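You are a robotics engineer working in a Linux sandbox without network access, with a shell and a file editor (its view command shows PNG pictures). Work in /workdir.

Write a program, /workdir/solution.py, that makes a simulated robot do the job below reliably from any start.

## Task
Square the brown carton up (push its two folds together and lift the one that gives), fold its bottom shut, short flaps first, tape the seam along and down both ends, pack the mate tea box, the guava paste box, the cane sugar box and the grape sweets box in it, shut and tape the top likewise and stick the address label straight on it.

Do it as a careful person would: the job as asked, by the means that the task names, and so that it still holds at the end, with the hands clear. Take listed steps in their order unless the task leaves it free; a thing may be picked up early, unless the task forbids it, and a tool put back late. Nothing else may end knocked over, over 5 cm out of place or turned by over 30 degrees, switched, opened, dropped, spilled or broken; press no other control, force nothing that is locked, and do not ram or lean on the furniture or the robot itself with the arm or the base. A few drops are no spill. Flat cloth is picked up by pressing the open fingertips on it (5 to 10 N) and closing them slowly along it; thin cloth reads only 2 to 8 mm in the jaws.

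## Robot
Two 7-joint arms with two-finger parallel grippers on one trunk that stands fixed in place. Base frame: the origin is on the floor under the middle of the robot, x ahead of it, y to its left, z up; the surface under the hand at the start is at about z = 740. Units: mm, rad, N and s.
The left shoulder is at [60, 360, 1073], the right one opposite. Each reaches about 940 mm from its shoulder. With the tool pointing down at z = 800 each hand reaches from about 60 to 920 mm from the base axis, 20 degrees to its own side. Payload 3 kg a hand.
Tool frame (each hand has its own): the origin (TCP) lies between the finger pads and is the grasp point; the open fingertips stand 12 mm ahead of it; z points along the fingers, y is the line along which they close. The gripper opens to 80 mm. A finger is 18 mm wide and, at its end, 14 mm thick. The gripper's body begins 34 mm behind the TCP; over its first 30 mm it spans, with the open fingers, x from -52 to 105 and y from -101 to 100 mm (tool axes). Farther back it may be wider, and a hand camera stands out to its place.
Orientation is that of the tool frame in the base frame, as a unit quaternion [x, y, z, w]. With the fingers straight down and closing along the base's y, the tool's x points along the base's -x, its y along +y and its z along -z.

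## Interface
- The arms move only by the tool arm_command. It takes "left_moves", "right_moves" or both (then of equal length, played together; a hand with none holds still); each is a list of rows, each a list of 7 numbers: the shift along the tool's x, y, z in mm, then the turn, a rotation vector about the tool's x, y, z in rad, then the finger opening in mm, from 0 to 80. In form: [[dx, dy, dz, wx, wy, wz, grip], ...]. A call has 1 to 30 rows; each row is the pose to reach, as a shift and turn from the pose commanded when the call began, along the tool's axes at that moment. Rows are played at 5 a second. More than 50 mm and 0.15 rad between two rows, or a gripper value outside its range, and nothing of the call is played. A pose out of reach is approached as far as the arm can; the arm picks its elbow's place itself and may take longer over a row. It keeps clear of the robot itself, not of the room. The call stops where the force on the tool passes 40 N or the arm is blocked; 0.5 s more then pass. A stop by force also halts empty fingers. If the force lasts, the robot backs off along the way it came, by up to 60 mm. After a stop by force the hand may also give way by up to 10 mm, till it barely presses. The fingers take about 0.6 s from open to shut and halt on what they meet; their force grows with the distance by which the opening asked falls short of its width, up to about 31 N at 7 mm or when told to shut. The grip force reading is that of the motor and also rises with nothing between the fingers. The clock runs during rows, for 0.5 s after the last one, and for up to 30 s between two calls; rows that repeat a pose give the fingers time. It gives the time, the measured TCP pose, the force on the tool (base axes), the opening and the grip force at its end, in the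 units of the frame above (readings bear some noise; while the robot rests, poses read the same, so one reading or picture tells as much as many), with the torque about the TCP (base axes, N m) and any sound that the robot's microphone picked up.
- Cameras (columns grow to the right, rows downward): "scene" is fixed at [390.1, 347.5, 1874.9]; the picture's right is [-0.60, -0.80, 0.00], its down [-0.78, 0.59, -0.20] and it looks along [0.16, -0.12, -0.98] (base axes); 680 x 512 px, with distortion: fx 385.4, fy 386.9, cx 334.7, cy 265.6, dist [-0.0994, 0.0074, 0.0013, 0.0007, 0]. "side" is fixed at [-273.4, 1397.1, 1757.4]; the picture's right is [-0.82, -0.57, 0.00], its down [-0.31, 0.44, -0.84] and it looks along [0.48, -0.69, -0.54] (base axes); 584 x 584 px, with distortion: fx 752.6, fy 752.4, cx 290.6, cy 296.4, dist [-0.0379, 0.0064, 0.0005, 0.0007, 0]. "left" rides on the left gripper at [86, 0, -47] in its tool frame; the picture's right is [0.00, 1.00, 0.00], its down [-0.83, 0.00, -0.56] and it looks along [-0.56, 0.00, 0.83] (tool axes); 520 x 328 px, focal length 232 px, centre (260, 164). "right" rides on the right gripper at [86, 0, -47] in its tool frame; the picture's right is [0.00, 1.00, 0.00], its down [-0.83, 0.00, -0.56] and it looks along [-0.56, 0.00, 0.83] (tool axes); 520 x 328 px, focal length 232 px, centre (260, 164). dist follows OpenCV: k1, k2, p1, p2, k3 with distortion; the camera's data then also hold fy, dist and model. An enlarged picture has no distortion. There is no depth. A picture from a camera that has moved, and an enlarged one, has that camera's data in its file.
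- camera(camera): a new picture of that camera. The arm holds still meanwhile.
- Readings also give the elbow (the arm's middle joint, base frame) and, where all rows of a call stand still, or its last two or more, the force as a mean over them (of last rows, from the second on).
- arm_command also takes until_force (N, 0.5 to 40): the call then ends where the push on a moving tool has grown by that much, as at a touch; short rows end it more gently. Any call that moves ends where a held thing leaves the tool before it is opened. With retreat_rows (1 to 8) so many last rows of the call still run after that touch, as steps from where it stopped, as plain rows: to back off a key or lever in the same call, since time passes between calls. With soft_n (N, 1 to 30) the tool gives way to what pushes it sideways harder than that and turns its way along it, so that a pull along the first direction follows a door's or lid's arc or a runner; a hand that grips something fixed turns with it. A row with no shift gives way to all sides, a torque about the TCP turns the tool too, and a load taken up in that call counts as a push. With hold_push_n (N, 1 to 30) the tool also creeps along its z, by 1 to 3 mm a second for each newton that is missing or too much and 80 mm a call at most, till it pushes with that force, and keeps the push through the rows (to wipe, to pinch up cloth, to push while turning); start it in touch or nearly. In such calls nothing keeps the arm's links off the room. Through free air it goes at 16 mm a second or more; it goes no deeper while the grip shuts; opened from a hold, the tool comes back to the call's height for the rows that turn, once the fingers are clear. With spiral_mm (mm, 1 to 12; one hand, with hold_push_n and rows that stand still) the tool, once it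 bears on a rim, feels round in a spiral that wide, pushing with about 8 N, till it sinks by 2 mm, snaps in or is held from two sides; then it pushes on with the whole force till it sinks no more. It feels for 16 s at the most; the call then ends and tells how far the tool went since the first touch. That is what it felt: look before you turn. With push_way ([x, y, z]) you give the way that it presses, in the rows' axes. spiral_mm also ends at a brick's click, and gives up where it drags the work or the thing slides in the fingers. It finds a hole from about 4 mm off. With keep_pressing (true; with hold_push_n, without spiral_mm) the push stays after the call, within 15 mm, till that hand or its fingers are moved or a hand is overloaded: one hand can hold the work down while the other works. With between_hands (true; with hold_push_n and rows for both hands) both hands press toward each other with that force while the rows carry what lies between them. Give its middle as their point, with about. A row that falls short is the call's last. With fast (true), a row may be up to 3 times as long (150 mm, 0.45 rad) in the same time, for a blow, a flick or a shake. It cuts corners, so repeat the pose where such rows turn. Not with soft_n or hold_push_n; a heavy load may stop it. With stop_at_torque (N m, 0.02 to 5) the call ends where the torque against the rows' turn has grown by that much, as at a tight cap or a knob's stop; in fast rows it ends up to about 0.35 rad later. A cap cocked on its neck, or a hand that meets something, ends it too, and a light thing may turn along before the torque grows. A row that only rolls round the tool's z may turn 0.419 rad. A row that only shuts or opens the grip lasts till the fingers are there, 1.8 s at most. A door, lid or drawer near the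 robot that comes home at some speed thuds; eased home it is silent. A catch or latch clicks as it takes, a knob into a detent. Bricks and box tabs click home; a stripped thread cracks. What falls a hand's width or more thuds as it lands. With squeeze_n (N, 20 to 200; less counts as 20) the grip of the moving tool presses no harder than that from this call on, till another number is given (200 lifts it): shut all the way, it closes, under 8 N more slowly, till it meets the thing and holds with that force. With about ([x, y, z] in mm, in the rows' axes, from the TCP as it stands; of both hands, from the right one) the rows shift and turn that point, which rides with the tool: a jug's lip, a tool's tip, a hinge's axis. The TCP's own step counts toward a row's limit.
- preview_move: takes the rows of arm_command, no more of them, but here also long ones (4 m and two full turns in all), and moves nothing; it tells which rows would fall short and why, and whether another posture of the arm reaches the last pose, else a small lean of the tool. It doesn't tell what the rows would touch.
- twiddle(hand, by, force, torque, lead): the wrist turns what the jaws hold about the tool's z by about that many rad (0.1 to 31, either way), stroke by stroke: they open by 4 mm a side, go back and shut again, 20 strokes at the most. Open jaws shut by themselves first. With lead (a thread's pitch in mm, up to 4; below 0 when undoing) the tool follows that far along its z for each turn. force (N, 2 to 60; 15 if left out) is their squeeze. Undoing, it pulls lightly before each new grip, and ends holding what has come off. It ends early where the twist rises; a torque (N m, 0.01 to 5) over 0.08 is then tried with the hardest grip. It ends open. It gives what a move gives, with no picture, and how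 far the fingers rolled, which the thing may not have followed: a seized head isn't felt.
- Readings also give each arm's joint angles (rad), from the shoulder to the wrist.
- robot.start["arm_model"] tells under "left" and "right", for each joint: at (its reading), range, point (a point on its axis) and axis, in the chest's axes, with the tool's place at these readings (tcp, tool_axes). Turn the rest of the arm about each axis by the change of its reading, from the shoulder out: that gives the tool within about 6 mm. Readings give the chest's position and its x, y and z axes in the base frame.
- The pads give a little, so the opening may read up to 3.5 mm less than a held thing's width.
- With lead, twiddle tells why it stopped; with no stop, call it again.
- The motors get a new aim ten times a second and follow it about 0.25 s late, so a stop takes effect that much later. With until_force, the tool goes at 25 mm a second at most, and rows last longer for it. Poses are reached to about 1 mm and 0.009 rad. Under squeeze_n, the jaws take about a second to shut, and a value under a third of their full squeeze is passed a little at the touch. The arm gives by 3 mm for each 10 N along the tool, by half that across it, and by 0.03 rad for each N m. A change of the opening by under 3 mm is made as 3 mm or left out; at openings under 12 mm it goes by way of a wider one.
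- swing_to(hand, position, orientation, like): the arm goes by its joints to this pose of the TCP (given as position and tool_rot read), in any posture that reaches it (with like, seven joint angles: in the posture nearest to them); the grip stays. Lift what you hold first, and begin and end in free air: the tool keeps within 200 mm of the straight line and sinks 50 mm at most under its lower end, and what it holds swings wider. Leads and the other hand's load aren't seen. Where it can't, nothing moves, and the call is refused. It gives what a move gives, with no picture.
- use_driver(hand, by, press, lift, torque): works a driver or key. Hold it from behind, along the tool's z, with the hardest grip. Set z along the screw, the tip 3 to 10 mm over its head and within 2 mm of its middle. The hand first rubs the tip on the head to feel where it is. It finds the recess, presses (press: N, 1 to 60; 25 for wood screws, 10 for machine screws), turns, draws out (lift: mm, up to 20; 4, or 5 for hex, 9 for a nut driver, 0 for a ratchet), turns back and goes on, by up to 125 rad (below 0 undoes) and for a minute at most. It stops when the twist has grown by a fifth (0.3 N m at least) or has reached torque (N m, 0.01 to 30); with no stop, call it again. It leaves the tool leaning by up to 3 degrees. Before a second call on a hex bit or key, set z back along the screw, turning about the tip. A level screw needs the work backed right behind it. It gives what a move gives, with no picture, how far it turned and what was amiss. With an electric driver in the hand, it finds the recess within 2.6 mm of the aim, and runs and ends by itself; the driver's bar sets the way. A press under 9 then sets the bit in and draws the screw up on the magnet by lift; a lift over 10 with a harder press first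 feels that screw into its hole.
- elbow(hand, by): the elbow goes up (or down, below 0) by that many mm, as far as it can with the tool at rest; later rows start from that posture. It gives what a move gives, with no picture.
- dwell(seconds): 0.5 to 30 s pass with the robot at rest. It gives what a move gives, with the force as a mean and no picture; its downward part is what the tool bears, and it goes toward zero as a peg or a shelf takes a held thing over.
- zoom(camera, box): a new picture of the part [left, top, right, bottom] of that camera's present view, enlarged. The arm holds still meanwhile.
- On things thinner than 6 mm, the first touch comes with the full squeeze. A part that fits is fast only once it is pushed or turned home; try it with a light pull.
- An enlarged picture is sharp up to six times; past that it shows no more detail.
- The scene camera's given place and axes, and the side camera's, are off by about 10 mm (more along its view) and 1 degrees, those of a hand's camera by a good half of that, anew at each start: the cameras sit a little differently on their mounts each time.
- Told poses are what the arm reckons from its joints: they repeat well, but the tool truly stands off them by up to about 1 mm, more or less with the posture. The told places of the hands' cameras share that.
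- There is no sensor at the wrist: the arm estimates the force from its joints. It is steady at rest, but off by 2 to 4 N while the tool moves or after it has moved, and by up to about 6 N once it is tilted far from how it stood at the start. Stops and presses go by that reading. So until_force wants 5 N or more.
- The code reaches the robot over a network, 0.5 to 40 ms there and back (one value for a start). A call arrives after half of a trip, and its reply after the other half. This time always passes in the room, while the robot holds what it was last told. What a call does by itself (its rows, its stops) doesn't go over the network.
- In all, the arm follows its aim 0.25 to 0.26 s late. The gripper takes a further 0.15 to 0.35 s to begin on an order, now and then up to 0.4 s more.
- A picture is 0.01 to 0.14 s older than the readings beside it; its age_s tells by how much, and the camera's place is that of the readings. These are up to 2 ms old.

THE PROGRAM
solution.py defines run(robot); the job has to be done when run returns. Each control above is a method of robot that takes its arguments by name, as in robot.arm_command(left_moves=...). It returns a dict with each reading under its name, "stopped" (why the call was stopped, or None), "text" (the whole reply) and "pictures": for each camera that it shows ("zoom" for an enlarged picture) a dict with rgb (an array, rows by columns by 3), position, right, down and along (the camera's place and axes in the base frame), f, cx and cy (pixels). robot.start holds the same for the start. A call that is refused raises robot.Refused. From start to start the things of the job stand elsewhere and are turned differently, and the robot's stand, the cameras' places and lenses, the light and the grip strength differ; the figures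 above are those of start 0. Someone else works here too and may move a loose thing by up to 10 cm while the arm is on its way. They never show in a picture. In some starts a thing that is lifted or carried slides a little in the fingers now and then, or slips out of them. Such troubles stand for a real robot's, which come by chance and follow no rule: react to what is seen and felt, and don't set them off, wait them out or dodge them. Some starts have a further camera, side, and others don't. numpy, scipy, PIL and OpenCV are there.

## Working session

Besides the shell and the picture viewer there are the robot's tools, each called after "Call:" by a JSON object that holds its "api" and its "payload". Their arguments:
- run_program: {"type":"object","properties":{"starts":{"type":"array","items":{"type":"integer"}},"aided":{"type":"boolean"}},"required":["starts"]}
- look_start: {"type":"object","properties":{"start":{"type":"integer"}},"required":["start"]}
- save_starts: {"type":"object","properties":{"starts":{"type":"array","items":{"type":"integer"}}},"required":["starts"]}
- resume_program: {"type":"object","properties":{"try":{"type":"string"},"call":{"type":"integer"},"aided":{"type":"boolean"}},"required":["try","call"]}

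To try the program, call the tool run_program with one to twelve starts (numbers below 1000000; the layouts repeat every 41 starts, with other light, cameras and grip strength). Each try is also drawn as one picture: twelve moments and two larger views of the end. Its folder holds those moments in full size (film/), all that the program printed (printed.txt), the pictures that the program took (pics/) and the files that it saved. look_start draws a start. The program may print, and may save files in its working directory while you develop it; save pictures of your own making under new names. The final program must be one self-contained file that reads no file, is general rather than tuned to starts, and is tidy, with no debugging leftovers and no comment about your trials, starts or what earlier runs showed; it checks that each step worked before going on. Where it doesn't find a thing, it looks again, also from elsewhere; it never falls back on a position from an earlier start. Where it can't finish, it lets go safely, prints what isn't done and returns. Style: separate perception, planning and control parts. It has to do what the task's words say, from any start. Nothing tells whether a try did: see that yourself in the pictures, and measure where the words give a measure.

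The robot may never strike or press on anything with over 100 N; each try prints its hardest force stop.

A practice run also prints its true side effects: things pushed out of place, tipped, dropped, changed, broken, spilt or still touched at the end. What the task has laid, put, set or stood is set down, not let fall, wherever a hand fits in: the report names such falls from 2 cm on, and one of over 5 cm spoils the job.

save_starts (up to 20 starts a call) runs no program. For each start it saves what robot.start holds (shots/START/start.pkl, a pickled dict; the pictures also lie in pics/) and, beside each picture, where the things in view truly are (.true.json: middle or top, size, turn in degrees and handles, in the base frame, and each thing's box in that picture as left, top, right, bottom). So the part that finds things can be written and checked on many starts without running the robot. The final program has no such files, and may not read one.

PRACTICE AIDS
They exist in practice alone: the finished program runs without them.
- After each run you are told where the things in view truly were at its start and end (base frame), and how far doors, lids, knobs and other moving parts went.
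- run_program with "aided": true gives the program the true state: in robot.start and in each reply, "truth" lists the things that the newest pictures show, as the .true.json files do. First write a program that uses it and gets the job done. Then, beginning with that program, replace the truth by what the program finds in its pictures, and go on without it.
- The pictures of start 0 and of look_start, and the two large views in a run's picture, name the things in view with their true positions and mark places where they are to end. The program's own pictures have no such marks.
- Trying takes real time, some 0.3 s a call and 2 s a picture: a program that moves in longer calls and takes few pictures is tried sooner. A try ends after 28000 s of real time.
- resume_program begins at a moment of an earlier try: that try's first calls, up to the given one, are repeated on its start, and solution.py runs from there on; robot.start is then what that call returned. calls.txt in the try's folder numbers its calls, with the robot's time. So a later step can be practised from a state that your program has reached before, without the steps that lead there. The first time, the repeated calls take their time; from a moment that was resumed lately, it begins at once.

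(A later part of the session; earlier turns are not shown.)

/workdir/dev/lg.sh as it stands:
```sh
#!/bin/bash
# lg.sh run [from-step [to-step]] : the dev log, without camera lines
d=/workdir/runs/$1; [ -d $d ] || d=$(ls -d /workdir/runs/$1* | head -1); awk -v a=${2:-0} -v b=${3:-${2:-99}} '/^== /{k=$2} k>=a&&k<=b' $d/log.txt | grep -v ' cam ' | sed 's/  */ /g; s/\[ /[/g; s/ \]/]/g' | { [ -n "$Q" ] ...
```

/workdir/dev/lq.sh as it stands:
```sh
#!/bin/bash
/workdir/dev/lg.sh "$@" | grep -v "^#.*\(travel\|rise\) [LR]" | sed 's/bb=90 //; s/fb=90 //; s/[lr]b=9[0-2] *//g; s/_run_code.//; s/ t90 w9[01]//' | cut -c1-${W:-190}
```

```bash
cd /workdir; cp -r src dev/src_063; W=210 dev/lq.sh 063_start6/ 12 14 | grep -v "^ *locate\|sync\|GUN.*bring" | sed 's/GUN droop.*f[0-9]*//' | cut -c1-180 | head -62
```

```text
== 12 packing the grape sweets box (after call 352)
#353 568s swing/swing swing_to L[699 425 1131] F[0.8 -0.8 -1.] w80 | C[712 10 802] y-90 t90 w89 bt=-54 ft=-54 
#360 578s pack/take_box L[782 325 769] F[-0.9 3. 1.] w80 | C[712 10 802] y-90 t90 w89 bt=-54 ft=-54 
#361 581s take_box/grip L[782 325 770] F[-0.5 2.7 0.7] w45 | C[712 10 802] y-90 t90 w89 bt=-54 ft=-54 heard: crack
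#362 583s pack/take_box L[781 325 814] F[-0.3 2.9 -1.7] w45 | C[712 10 802] y-90 t90 w89 bt=-54 ft=-54 
#364 587s put_in/bring L[753 200 1003] F[0. 0.6 -0.2] w45 | C[712 10 802] y-90 t90 w89 bt=-54 ft=-54 
#365 592s put_in/bring L[617 9 1013] F[1.6 -1.7 -0.6] w45 | C[712 10 802] y-90 t90 w89 bt=-54 ft=-54 
#366 593s pack/put_in L[618 10 923] F[-0.3 -0.4 0.2] w45 | C[712 10 802] y-90 t90 w89 bt=-54 ft=-54 
#367 596s put_in/reach_down L[618 9 857] F[0.5 -0.3 -0.7] w45 | C[712 10 802] y-90 t90 w89 bt=-54 ft=-54 
#368 598s put_in/reach_down L[617 9 837] F[1.3 -2.5 -0.1] w45 | C[712 10 802] y-90 t90 w89 bt=-54 ft=-54 
#369 600s put_in/grip L[617 9 837] F[0.6 -2.2 0.8] w56 | C[712 10 802] y-90 t90 w89 bt=-54 ft=-54 
#370 601s pack/put_in L[618 9 877] F[0.6 -1.4 -0.7] w56 | C[712 10 802] y-90 t90 w89 bt=-54 ft=-54 
#371 602s put_in/leave_carton L[618 9 877] F[0.7 -1.7 -0.7] w56 | C[712 10 802] y-90 t90 w89 bt=-54 ft=-54 
 carton [635.3 8.7 -0.1] skew 0.5 [-52.8 -53. 1.4 -0.1] sup 0.86/1378 moved [-0.2 -0.4 0.1] err[0.1 -0.9 0.3] -0.1 | C[712 10 802] y-90 t90 w89 bt=-54 ft=-54 
#378 preview left hand would fall short: row 1, 2, 3 (row 1: the arm would meet the other arm; short by 74.0 mm and 0.087 rad; no clear posture reaches the last pose from here; it 
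 inside grape sweets box {'green': '0.039', 'red': '0.010', 'yellow': '0.130', 'purple': '0.106'} [('mate', [-6, -81, 766], 0, 0), ('guav', [-12, 1, 761], 1, 0), ('cane', [-13, 0, 
 shows True
 find_box_inside -> [-11.2 -12.2 823.6]
== 13 shutting the top (after call 382)
#383 613s swing/swing swing_to L[638 165 1176] F[0.3 1.7 -1.7] w80 | C[712 10 802] y-90 t90 w89 bt=-54 ft=-54 
 carton [635.4 10. -0.4] skew 0.3 [-55.3 -55.7 -4.2 -3.7] sup 0.68/1233 moved [0.1 1.3 -0.3] err[0.2 -0.1 0.3] -0.4 | C[712 10 802] y-90 t90 w89 bt=-54 ft=-54 
#389 619s shut/fold_short_flaps L[637 144 920] F[-1.4 2. -1.] w0 R[635 -127 920] F[-0.2 -2.6 -0.3] w0 | C[712 10 802] y-90 t90 w89 bt=-54 ft=-54 
#390 624s shut/fold_short_flaps L[637 96 853] F[-1.1 10.1 3.3] w0 R[637 -79 854] F[-4.3 -9.9 5.1] w0 | C[714 9 802] y-90 t90 w89 bt=-54 ft=-54 lt=152 rt=150 
#391 635s fold_short_flaps/wait dwell L[637 97 852] F[-0.9 10.2 3.8] w0 R[637 -79 854] F[-3.4 -9.9 4.7] w0 | C[714 9 802] y-90 t90 w89 bt=-54 ft=-54 lt=154 rt=152 
#392 637s shut/fold_short_flaps L[637 90 908] F[1. 1.4 -1.5] w0 R[637 -72 908] F[-0.7 -0.7 -2.1] w0 | C[714 9 802] y-90 t90 w89 bt=-54 ft=-54 lt=93 rt=92 
 carton [636.8 8.2 -0.1] skew 0.0 [-53.7 -51.9 88.7 88.2] sup 0.89/1254 moved [1.5 -0.5 0.] err[-0.4 -0.9 0.3] -0.1 | C[714 9 802] y-90 t90 w89 bt=-54 ft=-54 lt=93 rt=92
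 carton [637.7 8.4 -0.9] skew 0.9 [-56. -54. 88.7 88.2] sup 0.85/929 moved [0.8 0.2 -0.8] err[0.5 -0.7 0.3] -0.9 | C[714 9 802] y-90 t90 w89 bt=-54 ft=-54 lt=93 rt=92
#405 655s shut/fold_long_flaps L[675 48 880] F[-4.7 0.5 10.1] w80 R[595 -32 884] F[3.9 0.2 7.9] w80 | C[713 9 802] y-90 t90 w89 bt=83 ft=86 lt=93 rt=92 
#406 660s fold_long_flaps/wait dwell L[675 48 880] F[-4.1 0.4 9.] w80 R[595 -32 883] F[4.4 0.6 6.9] w80 | C[714 9 802] y-90 t90 w89 bt=83 ft=86 lt=93 rt=92 
#407 661s shut/fold_long_flaps L[703 48 926] F[-0.8 0.2 0.4] w80 R[569 -33 926] F[1.4 -0.4 -2.1] w80 | C[714 9 802] y-90 t90 w89 bt=43 ft=46 lt=93 rt=92 
 carton [636.9 8.1 -0.1] skew 0.1 [46.8 44.8 90.4 90.1] sup 0.91/1190 moved [0.1 -0.1 -0.] err[-0.3 -1. 0.3] -0.1 | C[714 9 802] y-90 t90 w89 bt=43 ft=46 lt=93 rt=92
== 14 taping the top (after call 413)
 is_taped -> False
#417 672s tape/hold_carton L[638 72 884] F[-0.4 1.4 11.7] w71 | C[714 9 802] y-90 t90 w89 bt=84 ft=84 lt=93 rt=92 
#418 674s tape/hold_carton L[638 72 879] F[-2. 1.5 16.8] w70 | C[714 9 802] y-90 t90 w89 bt=90 ft=90 lt=93 rt=92 
 carton [636.8 7.6 0.2] skew 0.1 [91.1 92.1 90.4 90.] sup 0.82/420 moved [-0.1 -0.5 0.3] err[-0.4 -1.1 0.3] 0.2 | C[714 9 802] y-90 t90 w89 bt=90 ft=90 lt=93 rt=92
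#429 685s tape/take_gun R[700 -268 771] F[-0.6 0. 1.1] w50 | C[714 9 802] y-90 t90 w89 bt=90 ft=90 lt=93 rt=92 
#430 686s take_gun/grip R[700 -269 771] F[-0.9 0.7 0.5] w22 | C[714 9 802] y-90 t90 w89 bt=90 ft=90 lt=93 rt=92 
 angle pitch 30 of [30.]
#431 690s tape/take_gun R[627 -271 862] F[2.3 1.8 -4.7] w22 | C[714 9 802] y-90 t90 w89 bt=90 ft=90 lt=93 rt=92 
#432 preview right hand would fall short: row 15, 16, 17, 18, 19 (row 15: the arm would meet the other arm; short by 181.0 mm and 0.471 rad; no clear posture reaches the last pose 
#433 695s lay_tape/bring R[649 -409 991] F[0.9 1.4 -7.4] w22 | C[714 9 802] y-90 t90 w89 bt=90 ft=90 lt=93 rt=92 
#434 700s lay_tape/bring R[635 -268 977] F[2.4 -1.1 -6.6] w22 | C[714 9 802] y-90 t90 w89 bt=90 ft=90 lt=93 rt=92 
 gun_sag -> -0.876544449478017
 angle right end 32 of [32.]
#436 701s catches/roll R[635 -248 951] F[-0.1 -2.1 -5.8] w22 | C[714 9 802] y-90 t90 w89 bt=90 ft=90 lt=93 rt=92 
#437 703s catches/roll R[636 -232 951] F[0.1 -8.1 -5.5] w22 | C[714 9 802] y-90 t90 w89 bt=90 ft=90 lt=93 rt=92  heard: rip
#438 705s catches/roll R[635 -229 987] F[-0.3 -5.1 -9.1] w23 | C[714 9 802] y-90 t90 w89 bt=90 ft=90 lt=93 rt=92  heard: rip
#439 706s catches/roll R[636 -240 990] F[-0.6 -0.6 -7.2] w22 | C[714 9 802] y-90 t90 w89 bt=90 ft=90 lt=93 rt=92 
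#440 712s lay_tape/roll R[635 -146 1054] F[-0.2 -2.1 -6.9] w22 | C[714 9 802] y-90 t90 w89 bt=90 ft=90 lt=93 rt=92 
#441 714s lay_tape/roll R[635 -131 1052] F[0.9 -3.3 1.1] w22 | C[714 9 802] y-90 t90 w89 bt=90 ft=90 lt=93 rt=92  heard: rip
#442 716s lay_tape/roll R[636 -85 1048] F[0.5 -4. 7.8] w22 | C[714 9 802] y-90 t90 w89 bt=91 ft=90 lt=93 rt=94  heard: rip
#443 718s lay_tape/release_carton L[636 73 941] F[0. 1.6 -2.4] w72 | C[714 9 802] y-90 t90 w89 bt=91 ft=90 lt=93 rt=94 
#447 727s lay_tape/roll R[636 33 1054] F[0.1 -3.9 6.8] w22 | C[714 9 802] y-90 t90 w89 bt=91 ft=90 lt=93 rt=94  heard: rip, rip
#448 731s lay_tape/roll R[636 140 1052] F[-0.1 -2.5 5.7] w22 | C[714 9 802] y-90 t90 w89 bt=91 ft=90 lt=93 rt=94  heard: rip, rip
#449 735s lay_tape/roll R[634 234 1007] F[0.6 -2.2 -2.8] w22 | C[714 9 802] y-90 t90 w89 bt=90 ft=90 lt=93 rt=94 
#450 739s lay_tape/roll R[635 298 945] F[0.3 -2.6 -7.5] w22 | C[714 9 802] y-90 t90 w89 bt=90 ft=90 lt=93 rt=94 
 angle left end -76 of [-75.7 -75.]
#452 740s lay_tape/roll R[634 300 926] F[-0.5 -0.6 -5.4] w22 | C[714 9 802] y-90 t90 w89 bt=90 ft=90 lt=93 rt=94 
#456 748s lay_tape/hold_carton L[636 8 879] F[0.3 1.4 1.5] w72 | C[714 9 802] y-90 t90 w89 bt=90 ft=90 lt=93 rt=94 
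#457 749s lay_tape/hold_carton L[637 8 877] F[-2.9 3.1 12.3] w72 | C[714 9 802] y-90 t90 w89 bt=90 ft=90 lt=93 rt=94 
#458 751s lay_tape/roll R[633 289 927] F[0.9 8.2 -6.3] w23 | C[714 8 802] y-90 t90 w89 bt=90 ft=90 lt=93 rt=94  heard: rip
```

```bash
cd /workdir; W=210 dev/lq.sh 063_start7/ 12 14 | grep -v "^ *locate\|sync\|GUN.*bring" | sed 's/GUN droop.*f[0-9]*//' | cut -c1-180 | head -62; grep -il "broke\|crush\|crack" runs/063_start7/* 2>/dev/null; grep -h -o "heard: [a-z ,]*" runs/063_start[67]/log.txt | sort | uniq -c
```

```text
== 12 packing the grape sweets box (after call 380)
#384 598s swing/swing swing_to L[684 278 1130] F[-0.5 0.6 0.4] w80 | C[649 -91 802] y-101 t90 w88 bt=-54 ft=-53 
#388 604s pack/take_box L[683 278 769] F[-0.1 -0.2 0.3] w80 | C[649 -91 802] y-101 t90 w88 bt=-54 ft=-53 
#389 606s take_box/grip L[683 278 770] F[0. -0.3 0.7] w45 | C[649 -91 802] y-101 t90 w88 bt=-54 ft=-53 heard: crack
#390 608s pack/take_box L[683 277 813] F[-0.4 0.8 1.2] w32 | C[649 -91 802] y-101 t90 w88 bt=-54 ft=-53 stopped in row 4 (left hand): the held thing left the tool; the commanded po
 SETBACK stopped in row 4 (left hand): the held thing left the tool; the commanded pose is now the measured one
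#391 609s _run_module_as_main/stand_back L[682 278 853] F[-0.8 0.4 -0.4] w0 | C[649 -91 802] y-101 t90 w88 bt=-54 ft=-53 
#393 613s _run_module_as_main/stand_back R[550 -439 1171] F[1.7 0.8 0.4] w80 | C[649 -91 802] y-101 t90 w88 bt=-54 ft=-53 
#394 618s swing/swing swing_to L[551 112 1131] F[-0.2 0.7 -0.8] w0 | C[649 -91 802] y-101 t90 w88 bt=-54 ft=-53 
 carton [571.8 -78.2 -11.6] skew 1.0 [-51.6 -53.3 -1. 2.4] sup 0.87/1288 moved [0.3 -0.3 0.] err[-1.7 -1.3 0.3] -0.6 | C[649 -91 802] y-101 t90 w88 bt=-54 ft=-53 
== 12 packing the grape sweets box (after call 398)
#399 preview left hand would fall short: row 1, 2, 3 (row 1: the arm would meet the other arm; short by 73.0 mm and 0.087 rad; no clear posture reaches the last pose from here; it 
 inside grape sweets box {'green': '0.037', 'red': '0.019', 'yellow': '0.308', 'purple': '0.000'} [('mate', [-7, -79, 766], -1, 0), ('guav', [-10, 11, 763], 1, 4), ('cane', [-12, 0
 shows False
#407 632s swing/swing swing_to L[684 279 1130] F[-0.1 0.5 -0.6] w80 | C[649 -91 802] y-101 t90 w88 bt=-54 ft=-53 
#411 638s pack/take_box L[684 279 769] F[-0.5 0.9 -0.7] w80 | C[649 -91 802] y-101 t90 w88 bt=-54 ft=-53 
#412 641s take_box/grip L[684 279 770] F[-2.9 0.6 5.5] w44 | C[649 -91 802] y-101 t90 w88 bt=-54 ft=-53 
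#413 642s pack/take_box L[683 279 814] F[-0.2 0.4 -1.1] w44 | C[649 -91 802] y-101 t90 w88 bt=-54 ft=-53 
#415 649s put_in/bring L[554 -74 1013] F[0.1 -0.8 -0.4] w44 | C[649 -91 802] y-101 t90 w88 bt=-54 ft=-53 
#416 650s pack/put_in L[554 -74 923] F[-0.2 -0.8 -0.2] w44 | C[649 -91 802] y-101 t90 w88 bt=-54 ft=-53 
#417 653s put_in/reach_down L[554 -74 857] F[-0.3 -1.8 -0.1] w44 | C[649 -91 802] y-101 t90 w88 bt=-54 ft=-53 
#418 655s put_in/reach_down L[555 -75 845] F[-0.8 -1.3 2.1] w44 | C[649 -91 802] y-101 t90 w88 bt=-54 ft=-53 stopped in row 9 (left hand): the force on the tool changed by as much 
#419 657s put_in/grip L[554 -74 845] F[-0.4 -1.5 0.9] w56 | C[649 -91 802] y-101 t90 w88 bt=-54 ft=-53 
#420 659s pack/put_in L[554 -75 884] F[0.1 -1. -1.4] w56 | C[649 -91 802] y-101 t90 w88 bt=-54 ft=-53 
#421 659s put_in/leave_carton L[554 -75 884] F[0.1 -0.9 -1.4] w56 | C[649 -91 802] y-101 t90 w88 bt=-54 ft=-53 
 carton [571.6 -78.2 -11.6] skew 1.1 [-51.5 -53. -0.9 2.4] sup 0.86/1279 moved [-0.2 0. -0.] err[-1.9 -1.1 0.3] -0.6 | C[649 -91 802] y-101 t90 w88 bt=-54 ft=-53 
#428 preview left hand would fall short: row 1, 2, 3 (row 1: the arm would meet the other arm; short by 73.0 mm and 0.087 rad; no clear posture reaches the last pose from here; it 
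 inside grape sweets box {'green': '0.032', 'red': '0.016', 'yellow': '0.176', 'purple': '0.102'} [('mate', [-7, -79, 766], -1, 0), ('guav', [-10, 11, 763], 1, 4), ('cane', [-12, 0
 shows True
 find_box_inside -> None
== 13 shutting the top (after call 432)
#434 preview right hand would fall short: row 1, 2, 5 (row 1: the arm would meet the other arm; short by 49.0 mm and 0.419 rad; another posture of the arm reaches the last pose)
 carton [573.6 -77.7 -11.3] skew 1.3 [-53.4 -55.1 -5. -2.9] sup 0.64/1161 moved [2. 0.4 0.3] err[0.2 -0.1 0.3] -0.3 | C[649 -91 802] y-101 t90 w88 bt=-54 ft=-53 
#439 673s shut/fold_short_flaps L[602 55 919] F[1. -0.4 -0.5] w0 R[543 -212 920] F[0.6 -0.7 -0.8] w0 | C[649 -91 802] y-101 t90 w88 bt=-54 ft=-53 
#440 679s shut/fold_short_flaps L[589 7 853] F[-2.2 12. 5.4] w0 R[555 -164 853] F[-1. -9.3 3.5] w0 | C[650 -91 802] y-100 t90 w88 bt=-54 ft=-53 lt=153 rt=149 
#441 690s fold_short_flaps/wait dwell L[589 7 853] F[-1.9 11.3 4.9] w0 R[555 -164 852] F[-1.1 -9.2 3.6] w0 | C[650 -91 802] y-101 t90 w88 bt=-54 ft=-53 lt=153 rt=151 
#442 692s shut/fold_short_flaps L[588 0 907] F[0.8 0.6 -0.6] w0 R[556 -158 909] F[1.8 -0.7 -1.] w0 | C[650 -91 802] y-100 t90 w88 bt=-54 ft=-53 lt=93 rt=91 
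 carton [572.5 -78.9 -10.6] skew 0.3 [-50.8 -53.4 88. 88.] sup 0.84/1153 moved [0.9 -0.7 0.9] err[-2. -1.7 0.3] -0.6 | C[650 -91 802] y-100 t90 w88 bt=-54 ft=-53 lt=93 rt=91
 carton [573.3 -78.5 -11.4] skew 0.8 [-54.3 -55.4 88. 88.] sup 0.77/847 moved [0.9 0.4 -0.8] err[-1.2 -1.6 0.3] -1.4 | C[650 -91 802] y-100 t90 w88 bt=-54 ft=-53 lt=93 rt=91
#455 711s shut/fold_long_flaps L[616 -47 879] F[-5. 1.7 8.2] w80 R[524 -111 882] F[6. -0.3 7.7] w80 | C[650 -91 802] y-100 t90 w88 bt=84 ft=87 lt=93 rt=91 
#456 716s fold_long_flaps/wait dwell L[616 -47 878] F[-5. 1.2 6.9] w80 R[524 -111 882] F[5.4 0.2 6.7] w80 | C[650 -91 802] y-100 t90 w88 bt=85 ft=89 lt=93 rt=91 
#457 718s shut/fold_long_flaps L[644 -51 926] F[-0.5 -0.3 -0.3] w80 R[499 -106 925] F[0.7 -0.4 -2.1] w80 | C[650 -91 802] y-100 t90 w88 bt=44 ft=49 lt=93 rt=91 
 carton [572.7 -78.6 -10.6] skew 0.4 [48.6 44.5 90.2 89.9] sup 0.94/1263 moved [0.2 0.3 0.1] err[-1.7 -1.2 0.3] -0.6 | C[650 -91 802] y-100 t90 w88 bt=44 ft=49 lt=93 rt=91
== 14 taping the top (after call 463)
 is_taped -> False
#467 729s tape/hold_carton L[585 -15 882] F[0.7 -0.3 9.2] w72 | C[650 -91 802] y-100 t90 w88 bt=86 ft=86 lt=93 rt=91 
#468 730s tape/hold_carton L[585 -15 879] F[-2.7 0.4 18.3] w72 | C[650 -91 802] y-100 t90 w88 bt=90 ft=90 lt=93 rt=91 
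 carton [572.2 -78.8 -10.6] skew 0.4 [89.8 91.1 90.1 90.] sup 0.88/442 moved [-0.5 -0.2 -0.1] err[-2.2 -1.5 0.3] -0.6 | C[650 -91 802] y-100 t90 w88 bt=90 ft=90 lt=93 rt=91
#479 743s tape/take_gun R[568 -373 771] F[0.6 2. -0.3] w50 | C[650 -91 802] y-100 t90 w88 bt=90 ft=90 lt=93 rt=91 
#480 744s take_gun/grip R[568 -373 771] F[0.8 2. -1.6] w22 | C[650 -91 802] y-100 t90 w88 bt=90 ft=90 lt=93 rt=91 
 angle pitch 30 of [30.]
#481 748s tape/take_gun R[496 -379 862] F[1.5 1.2 -4.] w22 | C[650 -91 802] y-100 t90 w88 bt=90 ft=90 lt=93 rt=91 
#482 preview right hand would fall short: row 14, 15, 16, 17, 18 (row 14: the arm would meet the other arm; short by 187.0 mm and 0.436 rad; no clear posture reaches the last pose 
#483 753s lay_tape/bring R[493 -505 999] F[-0.8 2.1 -5.3] w22 | C[650 -91 802] y-100 t90 w88 bt=90 ft=90 lt=93 rt=91 
#484 758s lay_tape/bring R[519 -349 977] F[-0.4 -0.2 -7.7] w22 | C[650 -91 802] y-100 t90 w88 bt=90 ft=90 lt=93 rt=91 
 gun_sag -> -1.0276937493812761
 angle right end 32 of [32.]
#486 760s catches/roll R[523 -330 951] F[-0.7 0.3 -7.2] w22 | C[650 -91 802] y-100 t90 w88 bt=90 ft=90 lt=93 rt=91 
#487 762s catches/roll R[526 -314 951] F[0.4 -7. -7.5] w22 | C[650 -91 802] y-100 t90 w88 bt=90 ft=90 lt=93 rt=91  heard: rip
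#488 764s catches/roll R[526 -310 987] F[-0.1 -4.9 -7.4] w23 | C[650 -91 802] y-100 t90 w88 bt=90 ft=90 lt=93 rt=91  heard: rip
#489 765s catches/roll R[525 -322 990] F[-0.8 1.2 -7.9] w22 | C[650 -91 802] y-100 t90 w88 bt=90 ft=90 lt=93 rt=91 
#490 770s lay_tape/roll R[542 -231 1054] F[0.2 -0.5 -8.8] w22 | C[650 -91 802] y-100 t90 w88 bt=90 ft=90 lt=93 rt=91 
runs/063_start7/log.txt
      2 heard: crack
     24 heard: rip
      8 heard: rip, rip
      4 heard: snap
```

```bash
cd /workdir; ls; wc -l src/*.py; ls runs | tail -20; cat dev/mk.sh; cat dev/ov.py
```

```text
__pycache__
dev
pics
runs
shots
solution.py
src
start0
   26 src/00_head.py
  107 src/10_geometry.py
  159 src/20_shapes.py
  238 src/30_perception.py
  175 src/32_finders.py
  166 src/40_planning.py
  372 src/42_moves.py
  141 src/50_control.py
  104 src/52_mover.py
  615 src/60_job.py
 2103 total
060_start26
060_start27
060_start36
060_start6
060_start7
061_start6
062_start1
062_start13
062_start2
062_start26
062_start6
062_start7
063_start10
063_start13
063_start2
063_start26
063_start27
063_start36
063_start6
063_start7
#!/bin/bash
# mk.sh -> final solution.py from src/ ; mk.sh ov.py -> with dev overlays. R=run K=step resumes; L=last step; M=max setbacks
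cd /workdir; cat src/*.py > solution.py; for f in "$@"; do cat dev/$f >> solution.py; done
[ -n "$F" ] && echo "FIRST=$F" >> solution.py; [ -n "$L" ] && echo "LAST=$L" >> solution.py; [ -n "$M" ] && echo "MAX_SETBACKS=$M" >> solution.py
if [ -n "$R" ]; then python3 - "$(ls runs/${R}*/states.pkl | head -1)" <<'P'
import sys,pickle,base64,zlib,os
S=pickle.load(open(sys.argv[1],'rb')); k=int(os.environ['K'])
open('solution.py','a').write('RESUME=%r\n'%base64.b64encode(S[k]).decode())
print('resume',sys.argv[1].split('/')[1],'call',pickle.loads(zlib.decompress(S[k]))['n'])
P
fi
python3 -m py_compile solution.py && echo built $(wc -l < solution.py)


# ---------------- dev overlay
import pickle, zlib, base64, sys, time, traceback
from PIL import Image
np.set_printoptions(precision=1, suppress=True, linewidth=250)
class D: n = 0; truth = {}; job = None; f = open('log.txt', 'w'); states = {}; k = 0; stop_after = None; fits = []
def log(*a): print(*a, file=D.f, flush=True)
def tstate():
    t = D.truth; c = t.get('brown carton')
    if not c: return ''
    fl = ' '.join('%s=%.0f' % (k.split()[2][0] + k.split()[3][0], v['now']) for k, v in sorted(t.items()) if 'flap' in k and abs(v.get('now', 0)) > 3)
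    w = t.get('brown carton left wall', {}).get('now', -1)
    return 'C%s y%.0f t%.0f w%.0f %s' % (np.round(c['centre']).astype(int), c['yaw'], c.get('tilt', 0), w, fl)
_call = Arms.call
def call(s, control, **a):
    try: r = _call(s, control, **a)
    except s.robot.Refused as e:
        D.n += 1; log('#%d REFUSED %s %s' % (D.n, control, e)); raise
    D.n += 1
    tr = r.get('truth')
    if tr is not None:
        if isinstance(tr, dict): tr = tr.get('things', [])
        new = {o['name']: o for o in tr}
        for k, o in new.items():
            old = D.truth.get(k)
            if old and not k.startswith('brown') and 'centre' in o and np.linalg.norm(np.subtract(o['centre'], old['centre'])) > 3 and min(np.linalg.norm(s.pose(h)[:3, 3] - o['centre']) for h in HANDS) > 130:
                log('   MOVED', k, old['centre'], o['centre'], o['yaw'])
        D.truth.update(new)
    fr = [f.name for f in traceback.extract_stack()[:-1] if f.name not in ('call', '<lambda>', '<listcomp>', 'move', 'run', 'picture', '<module>', 'wrapped', 'work', 'go', '_run_code', 'attempt')][-2:]
    if control == 'preview_move':
        if 'fall short' in r['text']: log('#%d preview' % D.n, r['text'][:260].replace(chr(10), ' '))
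        return r
    if control in ('camera', 'zoom'): log('#%d cam %s' % (D.n, a['camera'])); return r
    hs = [h for h in HANDS if h + '_moves' in a or a.get('hand') == h] or HANDS
    ex = [l for l in r['text'].splitlines() if l.startswith('heard') or 'out of reach' in l or 'fell short' in l]
    g = D.truth.get('red tape gun')
    if g and tr is not None and 'red tape gun' in new and s.opening['right'] == 0 and 15 < s.width('right') < 30:
        a_, b_ = carry(inverse(s.pose('right')), [g['handles'][0], g['centre']]); d_ = b_ - a_; dr = np.arctan2(d_[2], -d_[0])
        ex.insert(0, 'GUN droop %.0f dx %.0f dz %.0f f%.0f' % (np.degrees(dr), 59 - a_[0] * np.cos(dr) + a_[2] * np.sin(dr), a_[2] * np.cos(dr) + a_[0] * np.sin(dr) - 2, r['right_grip_force']))
    log('#%d %.0fs %s%s' % (D.n, r['clock'], '/'.join(fr), '' if control == 'arm_command' else ' ' + control), *['%s%s F%s w%.0f%s' % (h[0].upper(), s.pose(h)[:3, 3].round().astype(int), s.force(h), s.width(h), ' q%s' % s.joints(h) if fr[-1] in ('travel', 'swing', 'bring') else '') for h in hs], '|', tstate(), r['stopped'] or '', *[e[:200] for e in ex])
    return r
Arms.call = call
_ra = Arms.resume_aim
def resume_aim(s, *hands):
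    for h in hands:
        d, a = apart(s.aim[h], s.pose(h))
        if d > 1.8 or a > .8: log('   sync', h, s.pose(h)[:3, 3] - s.aim[h][:3, 3], '%.1f' % a)
    _ra(s, *hands)
Arms.resume_aim = resume_aim
def true_carton():
    t = D.truth; c = t.get('brown carton')
    return c
def sheet(views, shape, name):
    ims = []
    for v in views[-4:]:
        im = v.rgb.astype(np.uint8).copy()
        if shape is not None:
            m = v.silhouette(shape); im[(m - cv2.erode(m, np.ones((3, 3), np.uint8))) > 0] = (255, 255, 0)
        ims.append(im)
    Image.fromarray(np.hstack(ims)).save('v%03d_%s.jpg' % (D.n, name), quality=88)
_fit_carton = fit_carton
def fit_carton(views, guess, reaches=(14, 10, 6, 4, 3, 2)):
    c, f = _fit_carton(views, guess, reaches)
    front = min((carry(c.frame, (sx * (SHORT / 2 * cos(c.skew) + BOARD / 2), sx * SHORT / 2 * sin(c.skew), 0)) for sx in (1, -1)), key=lambda p: np.linalg.norm(p - D.truth['brown carton']['centre'])) if 'brown carton' in D.truth else 0
    err = '' if 'brown carton' not in D.truth else 'err%s %.1f' % (front - D.truth['brown carton']['centre'], wrap(yaw_of(c.ground) - D.truth['brown carton']['yaw'] - 90, 180))
    log('   carton', place_of(c.ground), 'skew %.1f' % c.skew, np.array(c.flaps), 'sup %.2f/%d' % (f.support, f.length), 'moved', f.values[:3], err, '|', tstate())
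    sheet(views, c.shape(), 'carton'); D.fits.append((D.n, guess, [(v.rgb.astype(np.uint8), v.told, v.focal, v.centre, v.clear > .5, v.lens) for v in views] if len(views) < 5 else None, dict(D.truth)))
    return c, f
_locate = locate
def locate(views, colour, shape, z, guess, *a, **k):
    pose, f = _locate(views, colour, shape, z, guess, *a, **k); err = ''
    if D.truth:
        key = lambda o: o['handles'][0] if o['name'] == 'red tape gun' else o['centre']
        o = min((o for o in D.truth.values() if 'centre' in o and not o['name'].startswith('brown')), key=lambda o: np.linalg.norm(pose[:2, 3] - key(o)[:2]))
        err = '%s err%s %.1f' % (o['name'], pose[:2, 3] - key(o)[:2], wrap(yaw_of(pose) - o['yaw'], 90))
    log('   locate', colour, f.values, 'score %.2f' % (guess[3] if len(guess) > 3 else 0), 'sup %.2f/%d' % (f.support, f.length), err)
    if len(views) < 5: sheet(views, placed(pose, shape), colour)
    return pose, f
def logged(name, show=lambda r: r):
    f = globals()[name]
    def g(*a, **k):
        r = f(*a, **k); log('   %s ->' % name, show(r)); return r
    globals()[name] = g
logged('find_box_inside', lambda r: r if r is None else carry(inverse(D.job.carton.ground), r[:3, 3])); logged('gun_sag'); logged('is_taped'); logged('find_label_on', lambda r: r if r is None else place_of(r))
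_shows_inside = shows_inside
def shows_inside(views, name, carton):
    inside = carry(carton.ground, grid(range(-70, 71, 4), range(-105, 106, 4), [TABLE + 70]))
    log('   inside', name, {c: '%.3f' % share_of(views, c, inside) for c, _ in BOXES.values()}, [(k[:4], np.round(carry(inverse(carton.ground), D.truth[k]['centre'])).astype(int).tolist(), round(wrap(D.truth[k]['yaw'] - yaw_of(carton.ground), 180)), D.truth[k].get('tilt')) for k in BOXES if k in D.job.lifted and k in D.truth])
    D.fits.append((-D.n, carton, [(v.rgb.astype(np.uint8), v.told, v.focal, v.centre, v.clear > .5, v.lens) for v in views], dict(D.truth)))
    o = D.truth[name]; log('   shows', _shows_inside(views, name, carton)); return bool(np.all(np.abs(carry(inverse(carton.ground), o['centre'])[:2]) < (75, 110))) if globals().get('CHEAT') else _shows_inside(views, name, carton)
_ga = Job.gun_angle
def ga(s, kind, f):
    r = _ga(s, kind, f); log('   angle', kind, '%.0f' % r, 'of', gun_angles(kind, s.arms.strength('right'))); return r
Job.gun_angle = ga
_steps = Job.steps
def snapshot(job, index):
    own = {k: v for k, v in vars(job).items() if k not in ('arms', 'mover', 'room', 'eyes', 'outcomes')}
    c = job.carton
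    S = dict(own=own, room=vars(job.room), lenses={h: (l.error, l.cast) for h, l in job.eyes.lenses.items()}, carton=c and vars(c), aim=job.arms.aim, opening=job.arms.opening, height=job.mover.height, index=index, n=D.n, truth=D.truth, model=D.model)
    D.states[index] = zlib.compress(pickle.dumps(S)); pickle.dump(D.states, open('states.pkl', 'wb'))
def steps(job):
    D.job = job; out = []; first = 0
    if 'RESUME' in globals():
        S = D.S; first = globals().get('FIRST', S['index']); vars(job).update({k: v for k, v in S['own'].items() if k != 'doubts'}); vars(job.room).update(S['room'])
        for h, (e, c) in S['lenses'].items(): job.eyes.lenses[h].error, job.eyes.lenses[h].cast = e, c
        job.eyes.carton = S['carton'] and Carton(**S['carton']); job.arms.aim, job.arms.opening, job.mover.height, D.n, D.truth = S['aim'], S['opening'], S['height'], S['n'], S['truth']
    def wrap_step(i, name, step):
        def wrapped():
            if i not in D.states: snapshot(job, i)
            log('== %d %s (after call %d)' % (i, name, D.n))
            try: return step()
            except Setback as e:
                log('   SETBACK', e); D.k += 1
                if D.k >= globals().get('MAX_SETBACKS', 99): print('%s: %s' % (name, e)); raise Quit()
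                raise
        return wrapped
    return [(name, wrap_step(i, name, step)) for i, (name, step) in enumerate(_steps(job))][first:globals().get('LAST', 98) + 1]
Job.steps = steps
class Quit(BaseException): pass
_run = run
def run(robot):
    if 'RESUME' in globals():
        D.S = pickle.loads(zlib.decompress(base64.b64decode(RESUME))); robot.start.update(D.S['model'])
    D.model = {k: robot.start[k] for k in ('arm_model', 'chest axes', 'chest position')}
    tr = robot.start.get('truth')
    if tr: D.truth.update({o['name']: o for o in (tr.get('things') if isinstance(tr, dict) else tr)})
    try: _run(robot)
    except Quit: pass
    finally:
        open('fits.pkl', 'wb').write(zlib.compress(pickle.dumps([(n, vars(g), vs and [(cv2.imencode('.png', v[0])[1], *v[1:5], vars(v[5])) for v in vs], t) for n, g, vs, t in D.fits]), 1))
        log('END', D.n, tstate())
```

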